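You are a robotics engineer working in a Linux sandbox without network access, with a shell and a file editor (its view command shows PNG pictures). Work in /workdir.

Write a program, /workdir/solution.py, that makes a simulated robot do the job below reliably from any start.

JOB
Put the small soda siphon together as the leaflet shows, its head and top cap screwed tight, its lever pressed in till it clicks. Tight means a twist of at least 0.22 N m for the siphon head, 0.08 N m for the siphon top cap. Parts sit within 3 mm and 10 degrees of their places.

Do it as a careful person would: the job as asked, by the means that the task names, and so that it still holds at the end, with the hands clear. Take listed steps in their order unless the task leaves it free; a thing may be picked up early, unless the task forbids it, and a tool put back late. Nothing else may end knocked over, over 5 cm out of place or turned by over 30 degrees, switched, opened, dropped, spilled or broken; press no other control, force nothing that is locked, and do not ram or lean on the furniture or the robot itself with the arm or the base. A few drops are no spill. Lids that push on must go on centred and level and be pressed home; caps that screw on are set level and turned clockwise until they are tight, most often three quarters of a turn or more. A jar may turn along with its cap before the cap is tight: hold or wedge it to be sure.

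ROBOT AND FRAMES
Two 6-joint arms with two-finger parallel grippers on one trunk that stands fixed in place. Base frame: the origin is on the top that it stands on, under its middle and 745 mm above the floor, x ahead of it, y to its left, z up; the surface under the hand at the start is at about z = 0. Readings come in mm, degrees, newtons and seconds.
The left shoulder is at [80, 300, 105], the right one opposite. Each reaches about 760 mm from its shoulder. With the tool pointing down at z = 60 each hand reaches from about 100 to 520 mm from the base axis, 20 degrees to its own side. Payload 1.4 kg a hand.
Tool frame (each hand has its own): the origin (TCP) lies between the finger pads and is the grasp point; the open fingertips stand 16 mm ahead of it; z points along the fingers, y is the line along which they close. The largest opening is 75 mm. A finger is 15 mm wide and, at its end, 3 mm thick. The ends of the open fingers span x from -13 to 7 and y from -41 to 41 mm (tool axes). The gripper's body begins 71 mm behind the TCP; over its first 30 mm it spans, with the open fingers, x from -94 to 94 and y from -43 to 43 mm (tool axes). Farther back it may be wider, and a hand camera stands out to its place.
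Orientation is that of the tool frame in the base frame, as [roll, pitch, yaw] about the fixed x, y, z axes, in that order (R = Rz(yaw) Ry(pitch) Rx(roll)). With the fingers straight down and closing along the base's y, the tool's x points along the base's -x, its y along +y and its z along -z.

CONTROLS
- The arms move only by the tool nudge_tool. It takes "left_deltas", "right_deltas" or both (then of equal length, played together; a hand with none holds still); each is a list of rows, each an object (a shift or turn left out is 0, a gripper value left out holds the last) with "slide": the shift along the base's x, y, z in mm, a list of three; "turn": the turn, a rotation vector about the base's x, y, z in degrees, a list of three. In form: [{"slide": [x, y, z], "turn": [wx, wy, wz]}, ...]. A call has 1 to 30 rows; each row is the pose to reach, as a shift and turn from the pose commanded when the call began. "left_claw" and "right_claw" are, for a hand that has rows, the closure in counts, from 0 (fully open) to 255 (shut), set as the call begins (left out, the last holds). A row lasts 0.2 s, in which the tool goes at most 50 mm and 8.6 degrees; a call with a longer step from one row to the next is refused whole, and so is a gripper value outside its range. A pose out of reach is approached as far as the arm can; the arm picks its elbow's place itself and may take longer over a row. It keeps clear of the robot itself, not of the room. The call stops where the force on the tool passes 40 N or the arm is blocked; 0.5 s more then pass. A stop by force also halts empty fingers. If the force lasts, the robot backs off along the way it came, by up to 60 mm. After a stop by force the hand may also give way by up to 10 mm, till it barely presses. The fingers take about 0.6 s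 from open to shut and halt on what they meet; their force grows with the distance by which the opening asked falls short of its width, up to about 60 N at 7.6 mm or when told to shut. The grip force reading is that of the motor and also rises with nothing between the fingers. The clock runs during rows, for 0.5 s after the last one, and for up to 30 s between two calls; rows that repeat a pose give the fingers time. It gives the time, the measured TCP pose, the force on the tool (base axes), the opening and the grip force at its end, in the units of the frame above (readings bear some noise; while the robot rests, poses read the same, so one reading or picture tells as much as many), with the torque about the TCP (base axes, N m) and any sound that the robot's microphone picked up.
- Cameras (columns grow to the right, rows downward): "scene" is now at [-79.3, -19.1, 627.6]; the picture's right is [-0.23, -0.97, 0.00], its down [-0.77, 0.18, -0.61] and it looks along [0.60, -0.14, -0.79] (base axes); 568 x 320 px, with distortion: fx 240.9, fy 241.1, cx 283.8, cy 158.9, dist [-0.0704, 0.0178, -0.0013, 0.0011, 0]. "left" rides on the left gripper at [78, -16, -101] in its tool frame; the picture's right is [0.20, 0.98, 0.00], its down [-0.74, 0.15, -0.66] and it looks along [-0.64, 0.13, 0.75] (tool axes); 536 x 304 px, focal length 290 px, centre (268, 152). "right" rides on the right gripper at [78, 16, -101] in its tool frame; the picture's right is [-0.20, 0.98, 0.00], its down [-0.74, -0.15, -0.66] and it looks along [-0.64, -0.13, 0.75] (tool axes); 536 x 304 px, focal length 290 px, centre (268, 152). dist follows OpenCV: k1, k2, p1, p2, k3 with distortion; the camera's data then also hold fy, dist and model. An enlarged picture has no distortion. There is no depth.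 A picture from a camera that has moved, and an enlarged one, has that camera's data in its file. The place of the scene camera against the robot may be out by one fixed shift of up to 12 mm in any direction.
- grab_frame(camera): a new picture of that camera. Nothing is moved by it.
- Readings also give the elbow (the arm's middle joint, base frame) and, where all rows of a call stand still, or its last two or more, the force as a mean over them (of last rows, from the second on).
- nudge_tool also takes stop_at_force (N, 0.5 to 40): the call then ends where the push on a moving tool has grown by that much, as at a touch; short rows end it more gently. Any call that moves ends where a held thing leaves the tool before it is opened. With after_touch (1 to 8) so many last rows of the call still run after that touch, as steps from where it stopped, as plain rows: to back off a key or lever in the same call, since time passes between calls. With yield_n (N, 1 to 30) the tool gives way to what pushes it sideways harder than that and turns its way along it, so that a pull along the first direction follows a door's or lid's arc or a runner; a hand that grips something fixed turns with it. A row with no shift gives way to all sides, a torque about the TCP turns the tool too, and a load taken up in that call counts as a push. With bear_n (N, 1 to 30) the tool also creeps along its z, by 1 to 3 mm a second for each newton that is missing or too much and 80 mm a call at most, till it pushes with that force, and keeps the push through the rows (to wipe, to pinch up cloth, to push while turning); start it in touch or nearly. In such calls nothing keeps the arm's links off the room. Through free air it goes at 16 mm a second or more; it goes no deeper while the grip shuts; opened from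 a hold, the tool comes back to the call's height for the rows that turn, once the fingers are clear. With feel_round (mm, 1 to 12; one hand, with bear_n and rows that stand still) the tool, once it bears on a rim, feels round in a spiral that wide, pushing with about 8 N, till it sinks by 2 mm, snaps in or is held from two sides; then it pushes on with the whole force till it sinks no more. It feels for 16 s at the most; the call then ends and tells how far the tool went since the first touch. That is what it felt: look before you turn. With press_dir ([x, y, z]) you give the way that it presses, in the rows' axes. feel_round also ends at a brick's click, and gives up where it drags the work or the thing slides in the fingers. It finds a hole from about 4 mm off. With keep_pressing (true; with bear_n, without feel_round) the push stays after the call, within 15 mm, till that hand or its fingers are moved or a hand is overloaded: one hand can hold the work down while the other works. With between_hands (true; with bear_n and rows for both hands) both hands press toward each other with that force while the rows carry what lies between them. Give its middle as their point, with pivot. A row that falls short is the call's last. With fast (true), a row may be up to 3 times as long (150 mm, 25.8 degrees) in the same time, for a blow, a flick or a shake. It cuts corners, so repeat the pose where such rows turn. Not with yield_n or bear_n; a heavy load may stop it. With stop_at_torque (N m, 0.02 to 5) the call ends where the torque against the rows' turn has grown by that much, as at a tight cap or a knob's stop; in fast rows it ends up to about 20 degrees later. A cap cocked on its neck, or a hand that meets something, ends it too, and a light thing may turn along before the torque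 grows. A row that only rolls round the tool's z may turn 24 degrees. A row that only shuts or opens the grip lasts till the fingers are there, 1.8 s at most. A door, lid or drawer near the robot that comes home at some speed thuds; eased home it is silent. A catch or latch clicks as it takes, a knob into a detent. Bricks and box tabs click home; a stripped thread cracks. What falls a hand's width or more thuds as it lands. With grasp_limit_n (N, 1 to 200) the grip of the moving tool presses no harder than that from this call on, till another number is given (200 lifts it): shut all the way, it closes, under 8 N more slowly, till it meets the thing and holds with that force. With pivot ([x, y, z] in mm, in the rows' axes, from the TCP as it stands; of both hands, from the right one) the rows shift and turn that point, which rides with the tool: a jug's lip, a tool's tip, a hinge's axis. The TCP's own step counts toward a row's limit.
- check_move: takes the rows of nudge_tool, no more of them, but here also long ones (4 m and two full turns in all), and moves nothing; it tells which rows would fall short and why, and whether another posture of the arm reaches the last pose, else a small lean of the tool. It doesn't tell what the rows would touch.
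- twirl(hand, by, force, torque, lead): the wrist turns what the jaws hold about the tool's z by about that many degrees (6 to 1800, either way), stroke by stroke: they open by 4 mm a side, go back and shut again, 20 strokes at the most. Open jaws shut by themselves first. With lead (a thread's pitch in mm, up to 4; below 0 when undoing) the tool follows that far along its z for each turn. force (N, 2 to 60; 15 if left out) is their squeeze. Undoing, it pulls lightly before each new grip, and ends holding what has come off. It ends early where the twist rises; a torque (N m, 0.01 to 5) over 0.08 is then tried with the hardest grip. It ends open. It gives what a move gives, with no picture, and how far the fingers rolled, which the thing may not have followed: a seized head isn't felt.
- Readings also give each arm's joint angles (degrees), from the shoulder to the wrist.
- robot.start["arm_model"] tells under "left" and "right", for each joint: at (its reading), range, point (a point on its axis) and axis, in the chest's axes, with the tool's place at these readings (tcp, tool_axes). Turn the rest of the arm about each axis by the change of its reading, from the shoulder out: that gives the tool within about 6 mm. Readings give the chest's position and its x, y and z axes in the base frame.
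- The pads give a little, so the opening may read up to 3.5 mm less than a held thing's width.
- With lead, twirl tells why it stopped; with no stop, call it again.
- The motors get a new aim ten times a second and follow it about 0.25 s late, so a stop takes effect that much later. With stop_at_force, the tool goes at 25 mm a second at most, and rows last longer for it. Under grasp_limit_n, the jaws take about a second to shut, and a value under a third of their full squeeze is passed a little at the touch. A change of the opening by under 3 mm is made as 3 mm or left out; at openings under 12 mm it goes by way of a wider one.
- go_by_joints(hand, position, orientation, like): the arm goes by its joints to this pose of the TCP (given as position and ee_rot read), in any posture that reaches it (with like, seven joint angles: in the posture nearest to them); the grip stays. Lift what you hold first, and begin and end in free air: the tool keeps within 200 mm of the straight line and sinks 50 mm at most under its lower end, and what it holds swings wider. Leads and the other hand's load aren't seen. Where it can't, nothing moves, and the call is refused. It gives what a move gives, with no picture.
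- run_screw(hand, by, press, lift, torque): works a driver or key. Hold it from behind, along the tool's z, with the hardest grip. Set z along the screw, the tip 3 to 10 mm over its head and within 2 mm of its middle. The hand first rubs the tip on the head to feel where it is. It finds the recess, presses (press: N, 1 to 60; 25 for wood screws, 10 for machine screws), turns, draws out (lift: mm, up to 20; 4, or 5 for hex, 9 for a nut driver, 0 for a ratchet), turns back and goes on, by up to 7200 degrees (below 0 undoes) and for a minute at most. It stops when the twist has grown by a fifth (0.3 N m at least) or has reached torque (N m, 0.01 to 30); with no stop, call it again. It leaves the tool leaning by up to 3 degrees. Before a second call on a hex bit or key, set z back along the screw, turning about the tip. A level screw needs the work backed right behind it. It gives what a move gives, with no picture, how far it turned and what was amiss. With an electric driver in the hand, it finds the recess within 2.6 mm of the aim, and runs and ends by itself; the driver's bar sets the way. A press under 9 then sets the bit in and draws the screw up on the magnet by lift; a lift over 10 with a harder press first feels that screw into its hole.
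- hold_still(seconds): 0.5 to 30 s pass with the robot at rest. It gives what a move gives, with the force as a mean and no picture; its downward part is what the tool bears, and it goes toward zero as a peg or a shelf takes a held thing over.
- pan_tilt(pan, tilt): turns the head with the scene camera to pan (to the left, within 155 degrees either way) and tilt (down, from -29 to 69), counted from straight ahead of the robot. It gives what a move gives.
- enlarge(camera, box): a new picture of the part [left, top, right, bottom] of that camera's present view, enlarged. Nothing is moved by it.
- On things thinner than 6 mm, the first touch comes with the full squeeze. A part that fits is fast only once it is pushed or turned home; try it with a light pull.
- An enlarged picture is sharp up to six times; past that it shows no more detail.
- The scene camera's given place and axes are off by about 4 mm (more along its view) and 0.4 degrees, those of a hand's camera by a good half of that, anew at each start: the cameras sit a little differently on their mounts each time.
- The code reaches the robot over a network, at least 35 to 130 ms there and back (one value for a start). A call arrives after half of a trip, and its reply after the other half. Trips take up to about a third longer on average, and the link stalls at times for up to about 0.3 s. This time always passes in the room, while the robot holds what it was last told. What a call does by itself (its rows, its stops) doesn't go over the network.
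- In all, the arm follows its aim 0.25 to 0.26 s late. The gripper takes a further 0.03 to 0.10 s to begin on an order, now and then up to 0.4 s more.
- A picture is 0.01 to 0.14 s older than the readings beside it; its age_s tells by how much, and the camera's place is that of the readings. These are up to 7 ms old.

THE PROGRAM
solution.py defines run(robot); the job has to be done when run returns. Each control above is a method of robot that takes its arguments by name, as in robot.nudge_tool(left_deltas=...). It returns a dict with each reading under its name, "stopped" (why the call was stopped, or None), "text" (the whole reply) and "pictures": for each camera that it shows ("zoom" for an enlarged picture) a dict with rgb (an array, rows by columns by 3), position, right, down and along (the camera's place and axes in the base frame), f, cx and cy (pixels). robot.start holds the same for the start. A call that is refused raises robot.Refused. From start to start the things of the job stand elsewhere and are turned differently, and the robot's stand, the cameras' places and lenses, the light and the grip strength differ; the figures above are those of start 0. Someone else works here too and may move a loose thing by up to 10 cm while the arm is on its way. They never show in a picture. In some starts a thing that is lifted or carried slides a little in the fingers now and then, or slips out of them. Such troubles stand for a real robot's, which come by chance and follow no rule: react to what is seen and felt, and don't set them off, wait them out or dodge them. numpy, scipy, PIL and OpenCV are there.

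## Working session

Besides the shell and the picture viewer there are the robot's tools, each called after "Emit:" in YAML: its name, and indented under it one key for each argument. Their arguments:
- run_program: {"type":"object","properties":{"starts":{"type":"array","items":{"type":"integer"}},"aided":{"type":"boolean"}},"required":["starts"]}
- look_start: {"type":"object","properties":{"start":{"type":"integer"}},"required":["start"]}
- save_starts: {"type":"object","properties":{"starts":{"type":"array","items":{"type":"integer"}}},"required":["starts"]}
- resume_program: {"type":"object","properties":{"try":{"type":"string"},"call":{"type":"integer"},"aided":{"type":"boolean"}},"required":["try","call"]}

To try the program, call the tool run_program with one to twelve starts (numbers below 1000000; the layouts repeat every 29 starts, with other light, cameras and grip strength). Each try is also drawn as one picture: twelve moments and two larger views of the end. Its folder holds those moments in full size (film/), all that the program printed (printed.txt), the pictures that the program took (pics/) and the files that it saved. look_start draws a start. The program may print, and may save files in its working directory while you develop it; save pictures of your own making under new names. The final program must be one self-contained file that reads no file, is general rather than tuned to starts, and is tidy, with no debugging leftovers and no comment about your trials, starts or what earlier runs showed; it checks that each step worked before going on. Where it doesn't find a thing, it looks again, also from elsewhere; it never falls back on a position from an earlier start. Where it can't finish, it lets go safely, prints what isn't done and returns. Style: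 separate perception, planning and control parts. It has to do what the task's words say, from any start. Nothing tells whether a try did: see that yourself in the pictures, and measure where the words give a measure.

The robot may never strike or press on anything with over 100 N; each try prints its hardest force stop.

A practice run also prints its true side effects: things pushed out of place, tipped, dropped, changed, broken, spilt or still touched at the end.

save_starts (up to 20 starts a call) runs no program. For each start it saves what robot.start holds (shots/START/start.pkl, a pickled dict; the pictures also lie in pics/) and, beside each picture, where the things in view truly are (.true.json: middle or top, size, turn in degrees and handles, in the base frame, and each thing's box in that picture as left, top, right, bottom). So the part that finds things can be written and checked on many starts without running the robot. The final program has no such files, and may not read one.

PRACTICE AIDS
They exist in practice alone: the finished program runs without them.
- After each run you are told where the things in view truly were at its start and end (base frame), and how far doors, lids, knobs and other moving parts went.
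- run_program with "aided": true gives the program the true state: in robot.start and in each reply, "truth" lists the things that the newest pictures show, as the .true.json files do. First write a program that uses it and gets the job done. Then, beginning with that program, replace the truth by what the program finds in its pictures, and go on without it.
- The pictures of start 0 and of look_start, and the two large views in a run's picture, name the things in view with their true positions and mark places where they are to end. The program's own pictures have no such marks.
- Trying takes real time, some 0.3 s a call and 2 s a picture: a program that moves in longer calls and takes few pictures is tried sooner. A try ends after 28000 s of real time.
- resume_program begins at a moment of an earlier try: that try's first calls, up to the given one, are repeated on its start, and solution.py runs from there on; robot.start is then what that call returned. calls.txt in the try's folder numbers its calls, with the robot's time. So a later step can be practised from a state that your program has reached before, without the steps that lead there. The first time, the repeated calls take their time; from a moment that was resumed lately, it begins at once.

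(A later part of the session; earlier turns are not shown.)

```bash
cd /workdir && cat src/h_plan.py
```

```text
# =====================================================================================
# Planning: grasps, postures and places
# =====================================================================================

TABLE = Planes([0, 0, 1, 0])
Option = collections.namedtuple('Option', 'merit hand plan')
Grasp = collections.namedtuple('Grasp', 'part tool lean dislike sequel', defaults=[None])


def best_first(options):
    return sorted(options, key=lambda option: -option.merit)


def top_merit(options):
    return max((option.merit for option in options), default=-99.0)


def wariness(tried, hand, T):
    """How much less a tool pose is worth because a hand has been tried near it before."""
    return 7 * sum(hand is earlier and np.all(np.less(gap(T, there), (40, 25))) for earlier, there in tried)


def grasp_pose(part, spin, lean):
    """The tool's pose in a part's frame."""
    rotation = hand_rotation(spin, lean)
    return pose(part.grip - rotation @ part.depth, rotation)


def fitting_grasps(thing):
    """Grasps by which a thing can be taken as it lies, and fitted. At a negative lean the hand's camera cannot watch that."""
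    up, found = thing.T[2, :3], []
    if thing.name == 'lever':
        spins = [(0, 0), (180, 0)]
    elif thing.standing:
        spins = [(spin - heading(thing.T[:3, 0]), 0) for spin in range(0, 360, 15)]
    else:
        spins = [(heading(up) + side + roll, abs(roll) / 3) for side in (0, 180) for roll in (0, 10, -10, 20, -20)]
    for way in [thing.part] + [way for way in SPARE_GRIPS if way.name == thing.name and way.leans]:
        if thing.standing:
            leans = [(lean, 1.5 * k + 8 * (way is not thing.part)) for k, lean in enumerate(way.leans)]
        else:
            leans = [(lean, abs(lean - 65) / 10) for lean in range(min(way.leans), 110, 8)]
        leans += [(-lean, dislike + (6 if thing.name in ('bottle', 'tube') else 25)) for lean, dislike in leans]
        found += [Grasp(way, grasp_pose(way, spin, lean), lean, dislike + more) for spin, more in spins for lean, dislike in leans]
    return [grasp for grasp in found if up @ grasp.tool[:3, 2] < -0.2]


def shifting_grasps(thing):
    """Grasps, spare ones too, by which a thing can at least be moved. Tilted ones reach into narrow places."""
    inward = thing.T[:3, :3].T
    along = inward[0 if thing.name == 'lever' else 2]
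    rolls = (0,) if thing.name == 'lever' or abs(along[2]) > 0.98 else (0, 10, -10, 20, -20)
    ways, found = [thing.part] + [way for way in SPARE_GRIPS if way.name == thing.name], []
    for way, yaw, roll in itertools.product(ways, range(0, 360, 15), rolls):
        turn = inward @ rot(along * roll) @ rot_z(heading(along) + yaw)
        if np.all(np.abs(turn[:, 1]) <= np.add(way.slant, 1e-6)):
            slopes = [(lean, 0) for lean in range(-72, 73, 8)]
            slopes += list(itertools.product(range(-36, 37, 8), (10, -10))) if len(rolls) == 1 and way is not thing.part else []
            for lean, tilt in slopes:
                R = turn @ rot_x(tilt) @ hand_rotation(0, lean)
                if angle_between(R[:, 2], -EZ) <= way.steepest:
                    place = way.grip - R @ way.depth + inward[:, 2] * way.opening * abs(tilt) / 130
                    found.append(Grasp(way, pose(place, R), lean, abs(roll) / 3 + abs(tilt) + 2 * (way is not thing.part)))
    return found


def dragging_grasps(thing, course):
    """Poses from which the shut fingers, tips at the table, push or draw a thing along a heading."""
    part, found = Part(thing.name, 0, (0, 0, 0), (0, 0, 0), 0, opening=3.0), []
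    fingers, own = hand_balls('left', part.opening), Balls(moved_balls(thing.T, thing.body.balls))
    for side, lean, tilt in itertools.product((90, -90), (-32, -24, -12, 0, 15, 30, 45), (-20, 0, 12, 24, 34)):
        T = pose(thing.centre * (1, 1, 0), rot(direction(course + 90) * tilt) @ hand_rotation(course + side, lean))
        T = shifted(T, -T[:3, :3] @ (0, 0, 14))
        balls = moved_balls(T, fingers)
        rise, backs = 2.0 - np.min(balls[:, 2] - balls[:, 3]), np.arange(10.0, 70, 2)
        room = own.distance(balls[:, :3] + rise * EZ - backs[:, None, None] * direction(course)) - balls[:, 3]
        for k in np.flatnonzero(room.min(1) > 3)[:1] if rise < 9 else ():
            tool, touch = shifted(T, rise * EZ - backs[k] * direction(course)), balls[np.argmin(room[k]), 2] + rise
            found.append(Grasp(part, inv(thing.T) @ tool, lean, abs(tilt + 5) / 4 + abs(lean) / 15 + touch / 2, direction(course) * 55))
    return found


def backed(T, distance):
    """A tool pose drawn back from what it grips, along its fingers and, near the table, a little upward."""
    return shifted(T, distance * unit((0.4 if T[2, 3] < 125 else 0.0) * EZ - T[:3, 2]))


def tipped(hand, rest, tilt):
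    """A resting pose of a hand's load, tilted to make the fingers steeper, and just clear of the table; or None if it hangs high."""
    if not tilt:
        return rest
    thing = hand.load
    T = pose(rotation=rot(tilt * unit(cross((rest @ inv(thing.in_hand))[:3, 2], -EZ)))) @ rest
    load, tool = moved_balls(T, thing.body.balls), moved_balls(T @ inv(thing.in_hand), hand_balls(hand.side, thing.part.opening))
    low, lowest = np.min(load[:, 2] - load[:, 3]), np.min(tool[:, 2] - tool[:, 3])
    return shifted(T, EZ * (4 - min(low, lowest))) if low - lowest < 22 else None


def swung(centre, A, B, t):
    """A pose between two others, on the way round an arm's base."""
    swing = heading(B[:3, 3] - centre) - heading(A[:3, 3] - centre)
    return turned(blend(A, turned(B, rot_z(-swing), centre), t), rot_z(t * swing), centre)


def slot_heading(world):
    return heading(world.bottle.T[:3, 0]) + 180


def in_reach(space, choices, least=4.0):
    """Those of some (tag, poses) that the arm can reach, as (tag, first posture, joint margin, gap to each obstacle)."""
    kept, margin = [], functools.partial(joint_margin, space.model.side)
    for tag, poses in choices:
        joints = list(itertools.takewhile(lambda q: margin(q) >= least, map(space.model.joints_for, poses)))
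        if len(joints) == len(poses):
            kept.append((tag, joints))
    if not kept:
        return []
    gaps = np.split(space.gaps(np.vstack([joints for _, joints in kept])), np.cumsum([len(joints) for _, joints in kept]))
    return [(tag, joints[0], min(map(margin, joints)), each.min(0)) for (tag, joints), each in zip(kept, gaps)]


def longest_run(values, free):
    labels, count = ndimage.label(free)
    return values[labels == 1 + np.argmax(np.bincount(labels)[1:])] if count else values[:0]


class Planner:
    """Chooses postures that the arms can reach and that keep clear of everything known."""

    def __init__(self, world, hands):
        self.world, self.hands = world, hands

    @property
    def site(self):
        return self.world.bottle.T[:3, 3] * (1, 1, 0)

    def space(self, hand, opening=None, ignore=(), busy=None):
        """What a hand, as it is or empty at an opening, must keep clear of: first the table, last any busy balls."""
        world = self.world
        obstacles = [(TABLE, 0), (world.ground, 8), (BASE_COLUMN[other(hand.side)], 5), (BASE_BLOCK[other(hand.side)], 23)]
        obstacles += [(solid, 7) for solid in TRUNK] + [(Planes(wall), 12) for wall in world.ground.walls]
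        obstacles += [(Balls(balls), margin) for balls, margin in world.obstacles(ignore)]
        if busy is not None:
            obstacles.append((Balls(busy), 8))
        return Space(hand.model, hand.balls() if opening is None else hand_balls(hand.side, opening), obstacles)

    def at_siphon(self, hand, part, opening):
        """The space of a hand that works on top of the siphon."""
        space = self.space(hand, opening, ('bottle', part.name))
        space.obstacles.append((Column(self.site, 35, 135), 0))
        return space

    def matings(self, hand, part, in_hand, spins=None):
        """Ways to bring a held part down on the siphon. The plan is the heading of the part's x and the tool's pose."""
        tools = [(spin, pose(self.site + part.release * EZ, rot_z(spin)) @ inv(in_hand))
                 for spin in (np.arange(0, 360, 10) + heading(in_hand[2, :3]) if spins is None else spins)]
        choices = [((spin, tool), [tool, shifted(tool, EZ * (part.gates[0] - part.release + 14)), backed(tool, 35)]) for spin, tool in tools]
        found = []
        for (spin, tool), _, margin, gaps in in_reach(self.at_siphon(hand, part, part.opening), choices):
            aside = abs(wrap(heading(tool[:3, 2] - tool[:3, 0]) - heading(tool[:3, 3] - ARM_BASE[hand.side])))
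            if gaps.min() > 4:
                found.append(Option(min(margin, 15) + min(gaps.min(), 20) / 2 - aside / 30, hand, (spin, tool)))
        return list(itertools.dropwhile(lambda option: not self.posts(hand, part, option.plan[1]), best_first(found)))

    def fittable(self, part):
        """Whether a hand could fit a part, with the siphon where it stands."""
        return any(self.matings(hand, part, inv(grasp_pose(part, 0, lean))) for hand in self.hands.values() for lean in part.leans)

    def posts(self, hand, part, tool, blind=None):
        """Lookouts from which the other hand can watch a hand bring a part down till its tool is at a pose."""
        joints = np.array([hand.model.joints_for(shifted(tool, EZ * z)) for z in np.linspace(0, part.gates[0] - part.release + 14, 4)])
        centres, radii = arm_balls(hand.model, joints, hand_balls(hand.side, part.width))
        busy = np.c_[centres.reshape(-1, 3), np.tile(radii, len(centres))]
        watcher, point = self.hands[other(hand.side)], self.site + EZ * (part.gates[0] + 3)
        return (self.lookouts(watcher, point, (30, 45, 60), (185, 215), 10, busy, blind)
                or self.lookouts(watcher, point, (30, 45, 60), (260,), 10, busy, blind))

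    def grips(self, thing, fitting=True):
        """Ways to pick a thing up from where it lies. The plan is a grasp."""
        found, candidates = [], (fitting_grasps if fitting else shifting_grasps)(thing)
        for hand, part in itertools.product(self.hands.values(), {grasp.part: None for grasp in candidates}):
            tools = [(grasp, thing.T @ grasp.tool) for grasp in candidates if grasp.part is part]
            choices = [(grasp, [T, backed(T, 25), backed(T, part.standoff), shifted(T, EZ * part.lift)]) for grasp, T in tools]
            for grasp, joints, margin, gaps in in_reach(self.space(hand, part.opening, (thing.name,)), choices):
                room = gaps[1:].min()
                if gaps[0] > -2.5 and room > -6:
                    merit = min(margin, 15) + np.interp(room, (-6, 1, 12, 30), (-25, 1, 14.4, 18)) + np.interp(gaps[0], (-2.5, -1, 1), (-12, -1, 1))
                    strain = abs(joints[5]) / 40 + max(0.0, outreach(hand.side, joints) - 560) / 15
                    found.append(Option(merit - grasp.dislike - strain, hand, grasp))
        return best_first(found)

    def picks(self, thing, spins=None):
        """The grips with which a thing can also be fitted, at any of some headings."""
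        found, onward = [], {}
        for merit, hand, grasp in self.grips(thing):
            key = hand.side, grasp.lean, spins and round(grasp.tool[0, 2], 2)
            if key not in onward:
                onward[key] = self.matings(hand, thing.part, inv(grasp.tool), spins)
            if onward[key]:
                found.append(Option(merit + onward[key][0].merit / 2, hand, grasp))
        return best_first(found)

    def room_at(self, thing, points):
        """The distance from some points to the table's edge or to anything but one thing."""
        others = Balls(np.vstack([ROBOT_BALLS] + [self.world.balls_of(one) for one in self.world.loose() if one is not thing]))
        return np.minimum(others.distance(points), self.world.ground.lookup(self.world.ground.inset, points) - 10)

    def free_places(self, thing):
        """Points of the table between the arms, each with the room that a thing has there."""
        points = np.array([(x, y, 0) for x in range(200, 461, 20) for y in range(-200, 201, 20)], float)
        return points, self.room_at(thing, points + 15 * EZ)

    def put_downs(self, hand, grasp, poses):
        """Those of some poses on the table at which a hand can let go of what it has grasped."""
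        part = grasp.part
        choices = [(T, [T @ grasp.tool, backed(T @ grasp.tool, part.standoff), shifted(T @ grasp.tool, EZ * part.lift)]) for T in poses]
        return best_first(Option(min(margin, 15) + min(gaps[1:].min(), 20) / 2, hand, T) for T, _, margin, gaps
                          in in_reach(self.space(hand, part.opening, (part.name,)), choices) if gaps[0] > -1.5 and gaps[1:].min() > 5)

    def riddances(self, hand):
        """Poses at which a hand can let go of its load: handy ones on the table, or else ones from which it topples into these."""
        thing = hand.load
        body, grasp = thing.body, Grasp(thing.part, inv(thing.in_hand), 0, 0)
        points, room = self.free_places(thing)
        order = np.argsort(np.linalg.norm(points - (290, 0, 0), axis=1) / 5 - np.minimum(room, 130))
        for tilt, rest in itertools.product(range(0, 100, 10), body.handy):
            rolls = range(0, 360, 30) if body.round and abs(rest[2, 2]) < 0.99 else (0,)
            poses = [tipped(hand, rest @ pose(rotation=rot_z(roll)), tilt) for roll in rolls]
            poses = [pose(rotation=rot_z(yaw)) @ T for T in poses if T is not None for yaw in range(0, 360, 20)]
            for place in points[order[:60:6]]:
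                placed = [shifted(T, (place - apply(T, body.centre)) * (1, 1, 0)) for T in poses]
                placed = [T for T in placed if self.room_at(thing, apply(T, body.balls[:, :3])).min() > 25]
                found = self.put_downs(hand, grasp, placed)
                if found:
                    return found
        return []

    def turnovers(self, thing):
        """Grips with which a thing can be turned over, the farther the better."""
        return best_first(option._replace(merit=option.merit - angle_between(option.plan.tool[:3, 2], -EZ) / 2 - (option.plan.lean < 0) * 3)
                          for option in self.grips(thing, fitting=False))

    def drags(self, thing):
        """Ways to move a thing that cannot be gripped to where it has more room. The grasp's sequel is the hand's stroke."""
        def ease(move):
            world = self.world.supposing(thing.name, shifted(thing.T, move))
            grips, point = Planner(world, self.hands).grips(world.things[thing.name], fitting=False), thing.centre + move
            room = min(self.room_at(thing, point[None])[0], 90) - max(380, min(norm(point - base) for base in ARM_BASE.values())) / 2
            return room / 3 + (min(grips[0].merit, 25) if grips else -25)

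        found, now = [], ease(np.zeros(3))
        for course in range(0, 360, 15):
            clear = self.room_at(thing, thing.centre + np.outer((25, 50), direction(course))).min() > min(thing.body.radius, self.room_at(thing, thing.centre[None])[0] - 5)
            gain = ease(50 * direction(course)) - now if clear else 0
            grasps = dragging_grasps(thing, course) if gain > 4 else []
            choices = [(grasp, [T, backed(T, 25), backed(T, 50), shifted(T, grasp.sequel / 2), shifted(T, grasp.sequel), backed(shifted(T, grasp.sequel), 50)])
                       for grasp, T in ((grasp, thing.T @ grasp.tool) for grasp in grasps)]
            for hand in self.hands.values():
                found += [Option(gain / 2 + min(margin, 10) + min(gaps[1:].min(), 12) * 1.5 - grasp.dislike, hand, grasp)
                          for grasp, _, margin, gaps in in_reach(self.space(hand, 3.0, (thing.name,)), choices) if gaps[1:].min() > -2]
        return best_first(found)

    def resettings(self, thing):
        """Grips with which a thing can be set down elsewhere, to be picked better. The grasp's sequel is its new pose."""
        points, room = self.free_places(thing)
        order = np.argsort(np.linalg.norm(points - (300, 0, 0), axis=1) / 5 - np.minimum(room, 130))
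        places = [points[order[0]]] + [points[k] for k in order[:100] if norm(points[k] - points[order[0]]) > 120][:1]
        grips = self.grips(thing, fitting=False)
        grips = [grip for hand in self.hands.values() for grip in [one for one in grips if one.hand is hand][:4]]
        found = []
        for place, turn in itertools.product(places, range(0, 360, 30)):
            T = shifted(turned(thing.T, rot_z(turn), thing.centre), (place - thing.centre) * (1, 1, 0))
            ways = [(grip, way) for grip in grips for way in self.put_downs(grip.hand, grip.plan, [T])]
            world = self.world.supposing(thing.name, T)
            for after in Planner(world, self.hands).picks(world.things[thing.name])[:1] if ways else []:
                found += [Option(grip.merit + way.merit / 2 + after.merit, grip.hand, grip.plan._replace(sequel=T)) for grip, way in ways]
        return best_first(found)

    def carries(self, site):
        """Grips with which the bottle can be carried low to a site. The grasp's sequel is the list of its poses on the way."""
        bottle, found, beside = self.world.bottle, [], unit(cross(EZ, site - self.site))
        for merit, hand, grasp in [grip for grip in self.grips(bottle) if grip.plan.part is bottle.part or not self.world.fitted][:24]:
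            space, base = self.space(hand, grasp.part.width, ('bottle',)), ARM_BASE[hand.side]
            space.hand = np.vstack([space.hand, moved_balls(inv(grasp.tool), self.world.own_balls(bottle))])
            needed = np.minimum(space.gaps(hand.model.joints_for(bottle.T @ grasp.tool))[0] - 2, 8)
            swing = heading(site - base) - heading(self.site - base)
            turns = swing + np.array(sorted(range(-90, 91, 15), key=abs))
            ends = self.put_downs(hand, grasp, [pose(site, rot_z(turn) @ bottle.T[:3, :3]) for turn in turns])
            for height, bow, end in itertools.product((bottle.part.lift, 65), (0, 50, -50, 100, -100), ends[:3]):
                route = [shifted(swung(base, bottle.T, end.plan, t), 4 * t * (1 - t) * bow * beside + height * EZ)
                         for t in np.linspace(0, 1, 3 + int((norm(site - self.site) + abs(swing) + abs(bow)) / 25))]
                if any(np.all(gaps > needed) for *_, gaps in in_reach(space, [(None, [T @ grasp.tool for T in route])])):
                    found.append(Option(merit + end.merit / 2 - height / 8 - abs(bow) / 50, hand, grasp._replace(sequel=route)))
                    break
            if len(found) >= 6:
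                break
        return best_first(found)

    def prospects(self, site):
        """How well the rest of the job would go with the bottle at a site."""
        world = self.world.supposing('bottle', pose(site, self.world.bottle.T[:3, :3]))
        planner, merits = Planner(world, self.hands), []
        for name in ORDER:
            thing = world.things[name]
            if name not in world.fitted and thing.T is not None:
                options = planner.picks(thing)
                merit = options[0].merit if options else -20
                if merit < 18:
                    merit = max([merit] + [min(18, option.merit) for option in planner.grips(thing, fitting=False)[:1]])
                merits.append(merit)
                thing.T = None
            if name == 'head':
                merits += [option.merit for option in planner.screwings(thing.part)[:1]] or [-40]
        return float(np.minimum(merits, 30).sum() - 30 * len(merits) - max(0.0, norm(site - (310, 0, 0)) - 100) / 8)

    def best_site(self):
        """The place for the bottle at which the job should go best. It may be the present one."""
        best = self.prospects(self.site) + 4, self.site
        for site in self.sites()[:10]:
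            if best[0] > -3:
                break
            merit = self.prospects(site)
            if merit > best[0] and self.carries(site):
                best = merit, site
        return best[1]

    def sites(self):
        """Places for the bottle between the two arms, the likeliest first."""
        points, room = self.free_places(self.world.bottle)
        merits = np.minimum(room, 120) - np.hypot(points[:, 0] - 310, 1.3 * points[:, 1]) / 2 - np.linalg.norm(points - self.site, axis=1) / 20
        found = []
        for k in np.argsort(-merits):
            if room[k] > 50 and all(norm(points[k] - site) > 35 for site in found):
                found.append(points[k])
        return found

    def turning_pose(self, part, height, yaw):
        return pose(self.site + height * EZ) @ grasp_pose(part, yaw, 45)

    def sweeps(self, hand, part):
        """The headings, in clockwise order, at which a hand can grip a part on the siphon to turn it, and its postures there."""
        yaws = heading(self.site - ARM_BASE[hand.side]) + np.arange(110, -111, -5)
        choices = [(k, [self.turning_pose(part, part.seat, yaw), backed(self.turning_pose(part, part.release, yaw), 35)]) for k, yaw in enumerate(yaws)]
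        free, postures = np.zeros(len(yaws), bool), np.zeros((len(yaws), 6))
        for k, joints, _, gaps in in_reach(self.at_siphon(hand, part, part.opening), choices, 6.0):
            free[k], postures[k] = gaps.min() > 8, joints
        run = longest_run(np.arange(len(yaws)), free)
        return yaws[run], postures[run]

    def screwings(self, part):
        """Ways for one hand to turn a part while the other holds the bottle. The plan is the holder's pose and the headings."""
        found = []
        for hand in self.hands.values():
            holder = self.hands[other(hand.side)]
            yaws, postures = self.sweeps(hand, part)
            if len(yaws) < 8:
                continue
            centres, radii = arm_balls(hand.model, postures, hand_balls(hand.side, part.opening))
            holds = [pose(self.site + 114 * EZ - R @ (0, 0, 9), R) for R in (hand_rotation(yaw, 85) for yaw in range(-180, 180, 10))]
            for hold, joints, margin, gaps in in_reach(self.space(holder, 75, ('bottle', part.name)), [(T, [T, backed(T, 28), backed(T, 60)]) for T in holds]):
                if gaps[0] > 0 and gaps[1:].min() > 3:
                    arm = arm_balls(holder.model, joints, hand_balls(holder.side, 75))
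                    run = longest_run(yaws, (Balls(np.c_[arm[0][0], arm[1]]).distance(centres) - radii).min(1) > 10)
                    if len(run) >= 8:
                        spare = max(0, len(run) - 23) // 2
                        merit = min(len(run), 25) * 0.6 + min(margin, 15) * 0.6 + min(gaps[1:].min(), 16) / 2
                        found.append(Option(merit, hand, (hold, run[spare], run[-1 - spare])))
        return best_first(found)

    def rests(self, hand, shun=None):
        """A posture out of the way, also of some balls to be shunned."""
        outward = 1 if hand.side == 'left' else -1
        postures = np.array([(outward * swing, *rest) for swing in (0, 25, 50, 80, -20) for rest in TUCKED[:3]], float)
        clearance = self.space(hand, busy=shun).gaps(postures)[:, :-1].min(1)
        return postures[np.argmax(np.minimum(clearance, 45) - 0.7 * np.arange(len(postures)))]

    def vantages(self, hand):
        """Free postures all round an arm's base from which its camera looks down on the table."""
        bends = itertools.product((-25, -10, 5, 25), (60, 85, 105, 118, 128), (83,), (-25, 0, 25), range(-90, 91, 45))
        bends = [bend for bend in bends if 115 < forward(hand.side, (0, *bend))[2, 3] < 330]
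        postures = np.array([(swing, *bend) for bend in bends for swing in range(-140, 141, 20)], float)
        gaps = self.space(hand, 75).gaps(postures)
        return postures[(gaps[:, :-1].min(1) > 25) & (gaps[:, -1] > 5)]

    def lookouts(self, hand, point, leans, distances, least, busy=None, blind=None):
        """Postures from which a hand's camera sees a point past a busy arm and, if one is given, across a blind direction."""
        choices = []
        for yaw, lean, distance in itertools.product(range(-180, 180, 15), leans, distances):
            rotation, sight = hand_rotation(yaw, lean), hand_rotation(yaw, lean + 24)[:, 2]
            choices.append(((yaw, lean, distance, sight), [pose(point - distance * sight - rotation @ (78, 0, -101), rotation)]))
        screens = [self.world.balls_of(thing) for thing in self.world.loose() if norm((thing.centre - point)[:2]) > 30]
        screen = Balls(np.vstack([ROBOT_BALLS] + screens + ([] if busy is None else [busy])))
        found = []
        for (yaw, lean, distance, sight), joints, margin, gaps in in_reach(self.space(hand, 75, busy=busy), choices):
            if gaps[:-1].min() > least and gaps[-1] > 5:
                clear = screen.distance(point - np.linspace(25, distance, 14)[:, None] * sight).min()
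                across = 0 if blind is None else 30 * abs(math.sin(math.radians(yaw - blind)))
                merit = across + min(gaps[:-1].min() - least, 20) / 3 + min(margin, 10) / 2 + min(clear, 12)
                found.append(Option(merit - distance / 15 - abs(lean - np.mean(leans)) / 10 - abs(joints[5]) / 40, hand, joints))
        return best_first(found)
```

```bash
cd /workdir && cat src/p_job.py; cat src/x_dev.py
```

```text
# =====================================================================================
# The job
# =====================================================================================

Step = collections.namedtuple('Step', 'title work')


class Job:
    """The steps of the leaflet. Each starts from what is known of the table, so that it can be tried again."""

    TRIES = 8

    def __init__(self, robot):
        self.mover = Mover(robot)
        self.link, self.world, self.hands = self.mover.link, self.mover.world, self.mover.hands
        self.eyes, self.planner, self.survey = self.mover.eyes, self.mover.planner, Survey(self.mover.eyes)
        self.steps = [Step('look at the table', self.prepare), Step('stand the bottle between the arms', self.site_bottle)]
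        for name in ORDER:
            self.steps.append(self.fitting(name))
            if PARTS[name].pitch:
                self.steps.append(Step(f'screw the {name} tight', functools.partial(self.screw, PARTS[name])))
        self.steps.append(Step('take the hands clear', self.clear))

    def fitting(self, name):
        return Step(f'put the {name} in place', functools.partial(self.fit, self.world.things[name]))

    def run(self):
        troubles, tried, upset = collections.Counter(), collections.defaultdict(list), False
        while self.steps and troubles[self.steps[0].title] < self.TRIES:
            title, work = self.steps[0]
            self.mover.tried = tried[title]
            if not upset: checkpoint(self, title)  # dev
            try:
                if upset:
                    self.recover()
                work()
                self.steps.pop(0)
                upset = False
            except Trouble as trouble:
                print(f'Trouble: {trouble}')
                troubles[title] += 1
                upset = True
        if self.steps:
            with contextlib.suppress(Trouble):
                self.clear()
        print('Not done: ' + '; '.join(step.title for step in self.steps) if self.steps else 'The siphon is put together.')

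    @contextlib.contextmanager
    def risking(self, names):
        """If the work at the siphon goes wrong meanwhile, go back to make sure of some parts that sit loose there."""
        try:
            yield
        except Trouble:
            self.steps[:0] = map(self.fitting, names)
            raise

    # ---- finding things

    def missing(self):
        held = [hand.load for hand in self.hands.values()]
        return [thing for thing in self.world.things.values() if thing.T is None and thing.name not in self.world.fitted and thing not in held]

    def prepare(self):
        self.world.ground.learn(self.eyes.camera('scene'))
        for hand in self.hands.values():
            self.mover.rise(hand)
            if not self.eyes.measure_mount(hand):
                self.eyes.measure_mount(hand)
        for hand in self.hands.values():
            hand.travel([hand.joints, FOLDED])
        self.link.call('pan_tilt', pan=0, tilt=55)
        self.world.ground.learn(self.eyes.picture('scene'))
        self.survey.find('scene', self.missing(), closely=True)
        for hand in self.hands.values():
            self.take_bearings(hand)
            self.mover.rest(hand)
        self.hunt(list(self.world.things.values()))

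    def take_bearings(self, hand):
        """Learn where a hand truly is, by looking at standing things from two sides and from a safe distance."""
        marks = [thing for thing in self.world.loose() if thing.standing and thing.name not in ('tube', 'spring')]
        blind, looks = None, 0
        for least, thing in itertools.product((45, 35), marks):
            point = apply(thing.T, thing.shape.middle)
            for lookout in self.planner.lookouts(hand, point, (10, 25, 40), (270, 330), 25 if looks else least, blind=blind)[:1]:
                self.mover.go(hand, lookout.plan)
                if self.eyes.sight(hand, thing):
                    blind, looks = heading(point - self.eyes.camera(hand.side).eye), looks + 1
                    near = sorted(marks, key=lambda mark: norm(mark.centre - hand.pose[:3, 3]))
                    list(itertools.islice((mark for mark in near if mark is not thing and self.eyes.glance(hand, mark)), 2))
            if looks == 2:
                return
        if not looks:
            raise Trouble(f'the {hand.side} hand cannot take its bearings')

    def viewpoints(self):
        """Cameras to search with, each brought into place when its turn comes, and whether to search closely."""
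        coverage = Coverage(self.survey)
        for camera in ('scene',) + SIDES:
            yield camera, False
        coverage.discount('scene')
        for hand in self.hands.values():
            self.mover.rest(hand)
        yield 'scene', True
        coverage.discount('scene')
        postures = [(hand.side, joints) for hand in self.hands.values() if hand.load is None for joints in self.planner.vantages(hand)]
        for side, joints in itertools.islice(iter(lambda: coverage.best_view(postures), None), 16):
            coverage.discount(side, joints)
            self.hands[side].open()
            with contextlib.suppress(Trouble):
                self.mover.go(self.hands[side], joints)
            yield side, False

    def make_sure(self, thing):
        """Take a close look at a thing that has been found only dimly. Tells whether its place is known after that."""
        hand = self.mover.look_down_on(thing, self.hands.values()) if thing.T is not None and thing.dim else None
        if hand is not None:
            if thing.tumbled:
                self.survey.find(hand.side, [thing])
            if not self.eyes.sight(hand, thing):
                thing.lose()
        return thing.T is not None

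    def hunt(self, things):
        """Search for things from more and more places. Gives those that are still missing."""
        things = [thing for thing in things if not self.make_sure(thing)]
        for camera, closely in self.viewpoints() if things else ():
            self.survey.find(camera, things, closely)
            things = [thing for thing in things if not self.make_sure(thing)]
            if not things:
                break
        for thing in things:
            thing.decoys.clear()
        return things

    def check_table(self):
        """Find again whatever has gone from its place."""
        vanished = self.survey.vanished()
        gone = [thing for thing in self.world.loose() if thing.suspect or thing in vanished]
        print('  gone', [thing.name for thing in gone])  # dev
        for thing in gone:
            thing.lose()
        self.hunt([thing for thing in self.missing() if thing in gone])

    def recover(self):
        for hand in self.hands.values():
            hand.relax(keep_weight=True)
            if hand.load is not None:
                with contextlib.suppress(Trouble):
                    self.mover.check_load(hand)
        self.check_table()

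    def need(self, *things):
        for thing in self.hunt([thing for thing in self.missing() if thing in things]):
            raise Trouble(f'the {thing.name} cannot be found')

    def holder_of(self, thing):
        return next((hand for hand in self.hands.values() if hand.load is thing), None)

    # ---- the steps

    def site_bottle(self):
        bottle = self.world.bottle
        self.set_down_loads()
        self.need(bottle)
        site = self.planner.best_site()
        print('site', site, self.planner.site)  # dev
        if norm(site - self.planner.site) > 1:
            self.mover.carry_bottle(site)

    def set_down_loads(self):
        for hand in self.hands.values():
            if hand.load is not None:
                self.mover.lay_down(hand)

    def fit(self, thing):
        self.need(self.world.bottle)
        if thing.name not in self.world.fitted:
            self.put_in(thing)
        self.check_seat(thing)

    def put_in(self, thing):
        if not self.planner.fittable(thing.part):
            self.site_bottle()
            raise Trouble(f'the bottle stood where the {thing.name} cannot be fitted')
        if not self.holder_of(thing):
            self.set_down_loads()
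        self.need(thing)
        hand = self.holder_of(thing) or self.fetch(thing)
        self.check_table()
        self.need(self.world.bottle)
        matings = self.planner.matings(hand, thing.part, thing.in_hand, [self.mover.find_slot()] if thing.name == 'lever' else None)
        matings = best_first(option._replace(merit=option.merit - wariness(self.mover.tried, hand, option.plan[1])) for option in matings)
        if not matings or matings[0].merit < -2:
            self.set_down_loads()
            self.mover.tried.clear()
            raise Trouble(f'the {thing.name} cannot be fitted as it is held')
        spin, tool = matings[0].plan
        self.mover.tried.append((hand, tool))
        mating = Mating(self.mover, hand, spin)
        mating.present()
        with self.risking([name for name in list(self.world.fitted)[-1:] if not PARTS[name].pitch]):
            mating.insert()
        mating.let_go()

    def check_seat(self, thing):
        """Make sure that a part has stayed where it was put: by seeing it there, or else by finding it nowhere else."""
        guess = self.world.bottle.T @ self.world.fitted[thing.name]
        T = self.mover.find_seated(thing, guess)
        print('seated', thing.name, None if T is None else (T[:3, 3] - guess[:3, 3], np.degrees(T[:2, 2])))  # dev
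        if T is None:
            self.world.unfit(thing)
            if not self.hunt([thing]) and thing.dim:
                self.set_down_loads()
                self.hunt([thing])
            if thing.T is not None and not thing.dim:
                raise Trouble(f'the {thing.name} has fallen off the siphon')
            self.world.fit(thing, guess)
        elif T[2, 3] > thing.part.berth + 2.8:
            raise Trouble(f'the {thing.name} sits too high')
        elif thing.part.pitch:
            self.world.fit(thing, T)

    def fetch(self, thing):
        """Pick a part up, after whatever it takes to make that possible. Gives the hand."""
        for _ in range(4):
            if not self.make_handy(thing):
                break
            self.mover.tried.clear()
            self.need(thing)
        if thing.name == 'lever':
            self.face_slot(thing)
        return self.mover.pick(thing, lambda: self.planner.picks(thing, [slot_heading(self.world)] if thing.name == 'lever' else None))[0]

    def make_handy(self, thing):
        """Move a part that lies badly for being picked and fitted. Tells whether it has been moved."""
        doubt, picks = 3 * len(self.mover.tried), self.planner.picks(thing)
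        direct = top_merit(picks) - doubt
        if direct > 30:
            return False
        if max(direct - 10, top_merit(self.planner.grips(thing, fitting=False)) - doubt) < -12 and self.planner.drags(thing):
            self.mover.drag(thing)
            self.make_sure(thing)
        elif top_merit(self.planner.resettings(thing)) > direct + 45:
            self.mover.reset(thing)
        elif not picks:
            self.mover.turn_over(thing)
        else:
            return False
        return True

    def face_slot(self, lever):
        """Turn the siphon, if the lever is then easier to fit."""
        slot, turns = self.mover.find_slot(), np.arange(0, 360, 10)
        merits = np.array([top_merit(self.planner.picks(lever, [slot - turn])) for turn in turns])
        steady = ndimage.minimum_filter1d(merits, 3, mode='wrap') - turns / 60
        print('lever merits', merits.round())  # dev
        if merits[0] < steady.max() - 4:
            self.turn_siphon(turns[np.argmax(steady)])
            self.mover.find_slot()

    def turn_siphon(self, angle):
        """Turn the whole siphon clockwise by its tight head."""
        head = PARTS['head']
        yaws, hand = max(((self.planner.sweeps(hand, head)[0], hand) for hand in self.hands.values()), key=lambda way: len(way[0]))
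        if len(yaws) < 6:
            raise Trouble('no hand can turn the siphon')
        spare = max(0, len(yaws) - 23) // 2
        goal = slot_heading(self.world) - angle
        with Turning(self.mover, hand, head, yaws[spare], yaws[-1 - spare]) as turning:
            for _ in range(10):
                turning.wind_back()
                self.mover.confirm(hand, self.world.bottle)
                left = (slot_heading(self.world) - goal + 20) % 360 - 20
                if left < 5:
                    return
                turning.stroke(min(left, turning.first - turning.last))

    def screw(self, part):
        self.need(self.world.bottle)
        ways = self.planner.screwings(part)
        if not ways:
            self.site_bottle()
            raise Trouble(f'the bottle stood where the {part.name} cannot be screwed on')
        _, hand, (hold, first, last) = ways[0]
        holder, thing = self.mover.partner(hand), self.world.things[part.name]
        with self.risking([part.name]):
            with self.mover.holding(holder, hold), Turning(self.mover, hand, part, first, last, holder) as turning:
                firm = turning.tighten()
            if part.name == 'head':
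                self.mover.find_slot()
            T = self.mover.find_seated(thing, self.world.bottle.T @ self.world.fitted[part.name])
            if T is None:
                raise Trouble(f'the {part.name} cannot be seen on the siphon')
        print('screwed', T[:3, 3], heading(T[:3, 0]))  # dev
        self.world.fit(thing, T)
        if not firm or T[2, 3] > part.seat + 2.2:
            raise Trouble(f'the {part.name} is not tight')
        self.world.fit(thing, pose(rotation=T[:3, :3]))

    def clear(self):
        self.set_down_loads()
        for hand in self.hands.values():
            self.mover.rest(hand)


def run(robot):
    Job(robot).run()


import pickle, os, builtins
np.set_printoptions(precision=2, suppress=True, linewidth=200)
_f = open('out.txt', 'w')
def print(*a, **k):
    builtins.print(*a, file=_f, flush=True, **k)
os.makedirs('tr', exist_ok=True); _n = [0]
def trace(tag, view, items, fit=None):
    _n[0] += 1; k = 1.5
    im = cv2.resize(view.rgb[..., ::-1], None, fx=k, fy=k, interpolation=cv2.INTER_CUBIC)
    for shape, T in items:
        e = Edges(view, shape, T, spacing=6)
        if len(e):
            for p in e.pixels(T)[0]: cv2.circle(im, tuple(int(v) for v in np.round(((p+.5)*k-.5)*16)), 14, (0,255,0), -1, cv2.LINE_AA, 4)
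    text = f'{_n[0]} {tag}' + (f' {fit.score:.2f} n{fit.count:.0f}' if fit else '')
    cv2.putText(im, text, (3, 18), 0, 0.6, (0,255,255), 2); cv2.imwrite(f'tr/{_n[0]:03d}.jpg', im)
    pickle.dump(dict(tag=tag, rgb=view.rgb, frame=view.frame, f=view.f, centre=view.centre, dist=view.dist, poses=[T for _, T in items], covers=[T for _, T in view.covers], fit=fit and (fit.score, fit.T)), open(f'tr/{_n[0]:03d}.pkl', 'wb'))
    print('  #', text, *([fit.position, 'axis', np.degrees(fit.axis[:2])] if fit else []))
NAMES = {'bottle':'small siphon bottle','seal':'neck seal','tube':'dip tube','head':'siphon head','plunger':'valve plunger','lever':'siphon lever','spring':'valve spring','cap':'siphon top cap'}
def state(hand, tag=''):
    r = hand.link.readings
    print(f'{tag} t{r["clock"]} {hand.side} p', hand.pose[:3,3], 'lag', hand.lag, 'E', hand.effort(twisting=True), 'F', hand.force, 'M', hand.torque, 'w', hand.opening, r[hand.side+'_grip_force'], r['stopped'] if 'stopped' in r else '', {k: v for k, v in r.items() if not k.startswith(('left', 'right', 'chest', 'head pan', 'clock', 'text', 'pictures', 'stopped', 'truth'))})
_calls = [0]; _call = Link.call; _truth = {}
def _counted(self, tool, **a):
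    r = _call(self, tool, **a); _calls[0] += 1
    if r.get('heard'): print('  SOUND', _calls[0], r['heard'])
    if r.get('stopped'): print('  STOPPED', _calls[0], r['stopped'])
    for t in r.get('truth') or []:
        o = _truth.get(t['name'])
        if o is None or norm(np.subtract(o['centre'], t['centre'])) > 30: pass
        _truth[t['name']] = t
    return r
Link.call = _counted
class _P(pickle.Pickler):
    def persistent_id(s, o):
        if isinstance(o, type) and globals().get(o.__name__) is o and o.__module__ == Link.__module__: return ('cls', o.__name__)
        if isinstance(o, Part) and PARTS[o.name] is o: return ('part', o.name)
        if isinstance(o, Body): return ('body', o.name)
        if isinstance(o, Shape):
            for k, v in SHAPES.items():
                if v is o: return ('shape', k)
        if o is s.robot: return ('robot', 0)
class _U(pickle.Unpickler):
    def persistent_load(s, k): return s.robot if k[0] == 'robot' else {'cls': globals(), 'part': PARTS, 'body': BODIES, 'shape': SHAPES}[k[0]][k[1]]
import time; _t0 = time.time()
def checkpoint(job, title):
    m = job.mover; k = 12 - len(job.steps)
    if k and not os.path.exists(f'ck_{k}.pkl'):
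        for v in m.eyes.whole.values(): v._tone = {}
        m.link.call('hold_still', seconds=0.5)
        with open(f'ck_{k}.pkl', 'wb') as f:
            p = _P(f); p.robot = m.link.robot; p.dump((m, _calls[0]))
    print(f'===== STEP {k} {title}: call {_calls[0]} clock {m.link.readings["clock"]} real {time.time() - _t0:.0f} cpu {time.process_time():.0f}')
def resume(robot, run, k):
    import glob
    with open(glob.glob(f'/workdir/runs/{run}/ck_{k}.pkl')[0], 'rb') as f:
        u = _U(f); u.robot = robot; m, _calls[0] = u.load()
    real = globals()['Mover']; globals()['Mover'] = lambda robot: m
    job = Job(robot); globals()['Mover'] = real; job.steps = job.steps[k:]
    return job
_log = open('log.pkl', 'wb'); _send = Hand.send
def _logged(self, aims, **o):
    a0, q0 = self.aim, self.read; r = _send(self, aims, **o)
    pickle.dump(dict(side=self.side, a0=a0, q0=q0, aims=np.array(aims), q=self.read, F=self.force, M=self.torque, load=self.load and self.load.name, stopped=r['stopped'], o=o, w=self.opening, t=r['clock']), _log); _log.flush()
    return r
Hand.send = _logged
DROP = []; Thing.former = None
_travel = Hand.travel
def _dropping(self, corners, speed=36.0):
    if self.load is not None and self.load.name in DROP:
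        DROP.remove(self.load.name)
        path = np.vstack([between_joints(a, b, 8.0)[1:] for a, b in zip(corners, corners[1:])])
        rng = np.random.default_rng(int(abs(path.sum()) * 10)); k = int(len(path) * rng.uniform(0.1, 1.0))
        self.follow([self.aim] + list(path[:max(2, k)]), speed); claw = self.claw
        print('DROPPING', self.load.name, (self.pose @ self.load.in_hand)[:3, 3])
        self.set_claw(max(0, round(255 * (1 - (self.opening + 12) / 75)))); self.send([self.aim] * 2); self.set_claw(claw); self.send([self.aim] * 3)
        raise Trouble('dropped on purpose: ' + self.load.name)
    return _travel(self, corners, speed)
Hand.travel = _dropping
_run = run
def run(robot):
    import traceback
    try: (resume(robot, *RESUME).run if RESUME else lambda: _run(robot))()
    except Exception: print(traceback.format_exc()); builtins.print(traceback.format_exc()[-600:])
    builtins.print('\n'.join(l[:110] for l in open('out.txt').read().split('\n') if l.startswith(('Trouble', 'Not done', 'The siphon', '  STOPPED', 'no click', 'Traceback'))))
RESUME = None
```

```bash
cd /workdir && cat src/n_siphon.py
```

```text
# =====================================================================================
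# Control: putting a part into the siphon, and screwing it down
# =====================================================================================

class Mating:
    """A held part on its way into the siphon. Heights are those of its foot; the bias is how far it hangs from where it is reckoned."""

    def __init__(self, mover, hand, spin):
        self.mover, self.eyes, self.bottle = mover, mover.eyes, mover.world.bottle
        self.hand, self.watcher, self.thing, self.part = hand, mover.partner(hand), hand.load, hand.load.part
        self.spin = spin
        self.top = self.part.gates[0] + 14
        steep = unit(apply(inv(self.thing.in_hand), self.eyes.mounts[hand.side][:3, 3]))[2] > 0.8
        self.cameras = (self.watcher.side, 'scene') if steep or self.part.name == 'tube' else (hand.side, self.watcher.side, 'scene')
        self.bias, self.offset, self.height, self.lag = np.zeros(3), np.zeros(3), self.top, np.zeros(6)

    def pose_at(self, height):
        return pose(self.bottle.T[:3, 3] + height * EZ, rot_z(self.spin))

    def tool(self, height):
        return shifted(self.pose_at(height), self.offset - self.bias) @ inv(self.thing.in_hand)

    @property
    def held(self):
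        return shifted(self.hand.pose @ self.thing.in_hand, self.bias)

    @property
    def foot(self):
        return self.held[:3, 3] - self.bottle.T[:3, 3]

    @property
    def mouth(self):
        return self.pose_at(self.part.gates[0])[:3, 3]

    def present(self):
        """Bring the part over the siphon, and the other hand's camera to where it sees both from the side."""
        mover, eyes, hand = self.mover, self.eyes, self.hand
        mover.go(hand, hand.joints_for(self.tool(self.top)))
        mover.check_load(hand)
        cameras = [name for name in self.cameras if name != self.watcher.side and eyes.commands(name, self.mouth)]
        seen = hand.side in cameras and eyes.sight(hand, self.bottle)
        if not (self.post_watcher(*cameras[:1]) and eyes.sight(self.watcher, self.bottle) or seen):
            self.bottle.suspect = True
            raise Trouble('the bottle is not where it was')

    def post_watcher(self, camera=None):
        """Take the other hand to a lookout across the view of a camera. Tells whether there is one."""
        watcher, blind = self.watcher, camera and heading(self.mouth - self.eyes.camera(camera).eye)
        for lookout in self.mover.planner.posts(self.hand, self.part, self.tool(self.part.release), blind)[:3]:
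            watcher.open()
            if self.mover.drive(watcher, lookout.plan):
                return True
        return False

    def views(self, gate, reach):
        """Views of the part over a gate. If the cameras as they stand are not enough, the watcher goes round."""
        for name in self.cameras:
            yield self.eyes.over_siphon(name, self.thing, self.held, gate, reach)
        if self.post_watcher(self.watcher.side):
            yield self.eyes.over_siphon(self.watcher.side, self.thing, self.held, gate, reach)

    def measure(self, gate, reach):
        """See from two sides how the part truly hangs over a gate. Tells whether that worked."""
        T = self.eyes.compare(self.thing, self.views(gate, reach), self.held, gate, reach)
        if T is None:
            return False
        held = self.hand.pose @ self.thing.in_hand
        turn = align(held[:3, 2], T[:3, 2]) if self.thing.body.round else T[:3, :3] @ held[:3, :3].T
        held = turned(held, turn, apply(held, self.part.grip))
        self.thing.in_hand, self.bias = inv(self.hand.pose) @ held, T[:3, 3] - held[:3, 3]
        print('  foot', self.foot, 'bias', self.bias)  # dev
        return True

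    def sink(self, height, speed=6.0):
        """Straight down or up, allowing for the lag of the joints."""
        hand = self.hand
        path = [hand.joints_for(self.tool(z)) for z in np.linspace(self.height, height, 2 + int(abs(height - self.height) / 4))]
        self.height = height
        hand.require(hand.follow([hand.aim] + [q + hand.lead(q) + self.lag for q in path[1:]], speed))

    def hover(self, height, across):
        """Come down to a height in free air, again and again till the joints' lag in sinking is learnt."""
        for attempt in range(8):
            self.sink(height + 8)
            self.sink(height)
            miss = self.foot - self.offset - height * EZ
            settled = norm(miss[:2]) < across * max(1.0, attempt / 4) and abs(miss[2]) < 1.8
            self.lag += (0.25 if settled else 0.6) * np.clip(self.hand.joints_for(self.tool(height)) - self.hand.joints, -1.0, 1.0)
            if settled:
                break
        print('  hover', attempt, self.foot)  # dev

    def descend(self, height, leeway):
        """Sink till the foot is at a height, pushing no more than gently. Tells whether it got about there."""
        self.sink(height)
        if self.foot[2] > height + 1.0:
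            self.sink(height - min(self.foot[2] - height, 3.0))
        state(self.hand, f'descend {height} foot {self.foot}')  # dev
        return self.foot[2] < height + leeway

    def insert(self):
        """Take the part down through its gates, to where it is let go."""
        gates = self.part.gates
        try:
            self.hover(gates[0] + 7, 3.0)
            if not (self.measure(gates[0], 4.0) or self.measure(gates[0], 10.0)):
                raise Trouble(f'the {self.part.name} cannot be seen over the siphon')
            for gate, below in zip(gates, [gate + 4 for gate in gates[1:]] + [self.part.release]):
                self.pass_gate(gate, below)
            if self.part.name == 'lever':
                self.press_home()
        except Trouble:
            self.bottle.oriented = False
            self.hand.exert(self.part.weight, apply(self.thing.in_hand, self.thing.body.centre))
            self.height = self.foot[2]
            self.sink(self.top)
            raise

    def pass_gate(self, gate, below):
        """Line the part up over a gate and peck till it is through. Later rounds try a little to each side."""
        for attempt in range(6):
            self.offset = np.zeros(3)
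            for _ in range(3):
                self.hover(gate + 3, 1.2)
                before = self.bias
                if not self.measure(gate, 3.0) or norm((self.bias - before)[:2]) < 1.2:
                    break
            self.offset = 0.8 * (attempt > 1) * direction(90 * attempt)
            for _ in range(3):
                self.hover(gate + 3, 0.6)
                if self.peck(gate, below):
                    return
                self.bottle.landmark = None
        raise Trouble(f'the {self.part.name} does not go in')

    def peck(self, gate, below):
        """Sink through a gate to a height below it, stage by stage. Tells whether the part got in."""
        for depth in [depth for depth in (5, 15, 30, 55, 85, 120) if depth < gate - below - 2] + [gate - below]:
            if not self.descend(gate - depth, np.clip(depth / 5, 2, 12)):
                if depth > 10:
                    raise Trouble(f'the {self.part.name} sticks on its way down')
                return False
        return True

    def press_home(self):
        """Push ever harder till there is a click."""
        link = self.mover.link
        link.heard = []
        for force in range(6, 32, 3):
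            self.hand.exert(-force, self.part.depth)
            self.sink(self.part.seat)
            state(self.hand, f'press {force} foot {self.foot}')  # dev
            if link.heard:
                break
        self.hand.exert()
        self.sink(self.part.seat)
        if not link.heard:
            raise Trouble(f'the {self.part.name} does not click')

    def let_go(self):
        """Open the hand and draw it back."""
        hand = self.hand
        T = pose(self.mover.planner.site + EZ * self.part.berth, rot_z(heading(self.held[:3, 0])))
        hand.relax()
        hand.open(self.part.opening)
        self.thing.shape, self.bottle.landmark = self.thing.body.shape, None
        self.mover.world.fit(self.thing, T)
        hand.line(backed(hand.pose, 35))


class Turning:
    """A hand that turns a part on the siphon clockwise, in strokes from a first heading to a last one.
    With a holder on the bottle that screws the part down; without one, the whole siphon turns."""

    def __init__(self, mover, hand, part, first, last, holder=None):
        self.mover, self.world, self.hand, self.part, self.holder = mover, mover.world, hand, part, holder
        self.first, self.last, self.yaw = first, last, last

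    @property
    def height(self):
        return self.world.fitted[self.part.name][2, 3]

    @property
    def twist(self):
        """The twist between the two hands: the mean of three rough readings."""
        return (self.hand.torque[2] - self.hand.effort(twisting=True)[3] - self.holder.torque[2]) / 3

    def tool(self, yaw):
        return self.mover.planner.turning_pose(self.part, self.height, yaw)

    def __enter__(self):
        hand, partner = self.hand, self.mover.partner(self.hand)
        hand.open(self.part.opening)
        if partner.idle:
            self.mover.rest(partner, hand.arm_balls(np.array([hand.joints_for(self.tool(yaw)) for yaw in np.linspace(self.first, self.last, 5)])))
        self.mover.go(hand, hand.joints_for(backed(self.tool(self.last), 35)))
        self.mover.confirm(hand, self.world.bottle)
        if self.holder:
            self.mover.take_hold(self.holder)
        hand.line(self.tool(self.last))
        return self

    def __exit__(self, *_):
        self.hand.relax()
        self.hand.open(self.part.opening)
        self.hand.line(backed(self.hand.pose, 35))

    def wind_back(self):
        hand = self.hand
        hand.require(hand.sweep([self.tool(yaw) for yaw in np.linspace(self.yaw, self.first, 2 + int((self.first - self.yaw) / 3))]))
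        self.yaw = self.first

    def stroke(self, span):
        """Grip, turn bit by bit and let go. Tells whether the part was so firm that the fingers slid on it."""
        hand, part, bottle = self.hand, self.part, self.world.bottle
        hand.reach(self.tool(self.first), part.depth, across=1.0, rise=1.5)
        if abs(hand.close(part.squeeze) - part.width + 1.5) > 2.7:
            raise Trouble(f'the grip on the {part.name} failed')
        start, centre, firm = hand.pose, apply(hand.pose, part.depth), False
        drop = min(part.pitch / 360, max(0.0, self.height - part.seat) / span) if self.holder else 0.0
        bottle.landmark, bottle.oriented = None, bottle.oriented and part.name != 'head'
        hand.exert(-1.5, part.depth)
        twists = []  # dev
        for turns in np.array_split(np.linspace(0, span, 2 + int(span / 2))[1:], math.ceil(span / 37) if self.holder else 1):
            hand.require(hand.sweep([shifted(turned(start, rot_z(-turn), centre), -EZ * drop * turn) for turn in turns], turn=5.0))
            firm = self.holder is not None and self.twist > part.firm
            if self.holder: twists.append((self.twist, hand.torque[2], -hand.effort(twisting=True)[3], -self.holder.torque[2]))  # dev
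            if firm:
                break
        turn = -rotvec(hand.pose[:3, :3] @ start[:3, :3].T)[2]
        print(f'stroke {part.name} h {self.height:.1f} turn {turn:.0f}', np.array(twists).ravel(), f'w {hand.opening}', bottle.T[:2, 3])  # dev
        hand.relax()
        hand.open(part.opening)
        self.yaw = self.first - turn
        self.world.fitted[part.name] = shifted(self.world.fitted[part.name], -EZ * drop * turn)
        if part.name == 'head' and not firm:
            bottle.T = bottle.T @ pose(rotation=rot_z(-turn))
        if self.holder:
            self.mover.follow_hold(self.holder)
        return firm

    def tighten(self):
        """Screw on till the fingers have slid in three strokes running. Tells whether it came to that."""
        span, firm = self.first - self.last, 0
        for _ in range(5 + math.ceil(360 / span * (1.2 + (self.height - self.part.seat) / self.part.pitch))):
            self.wind_back()
            firm = firm + 1 if self.stroke(span) else 0
            if firm == 3:
                return True
        return False
```

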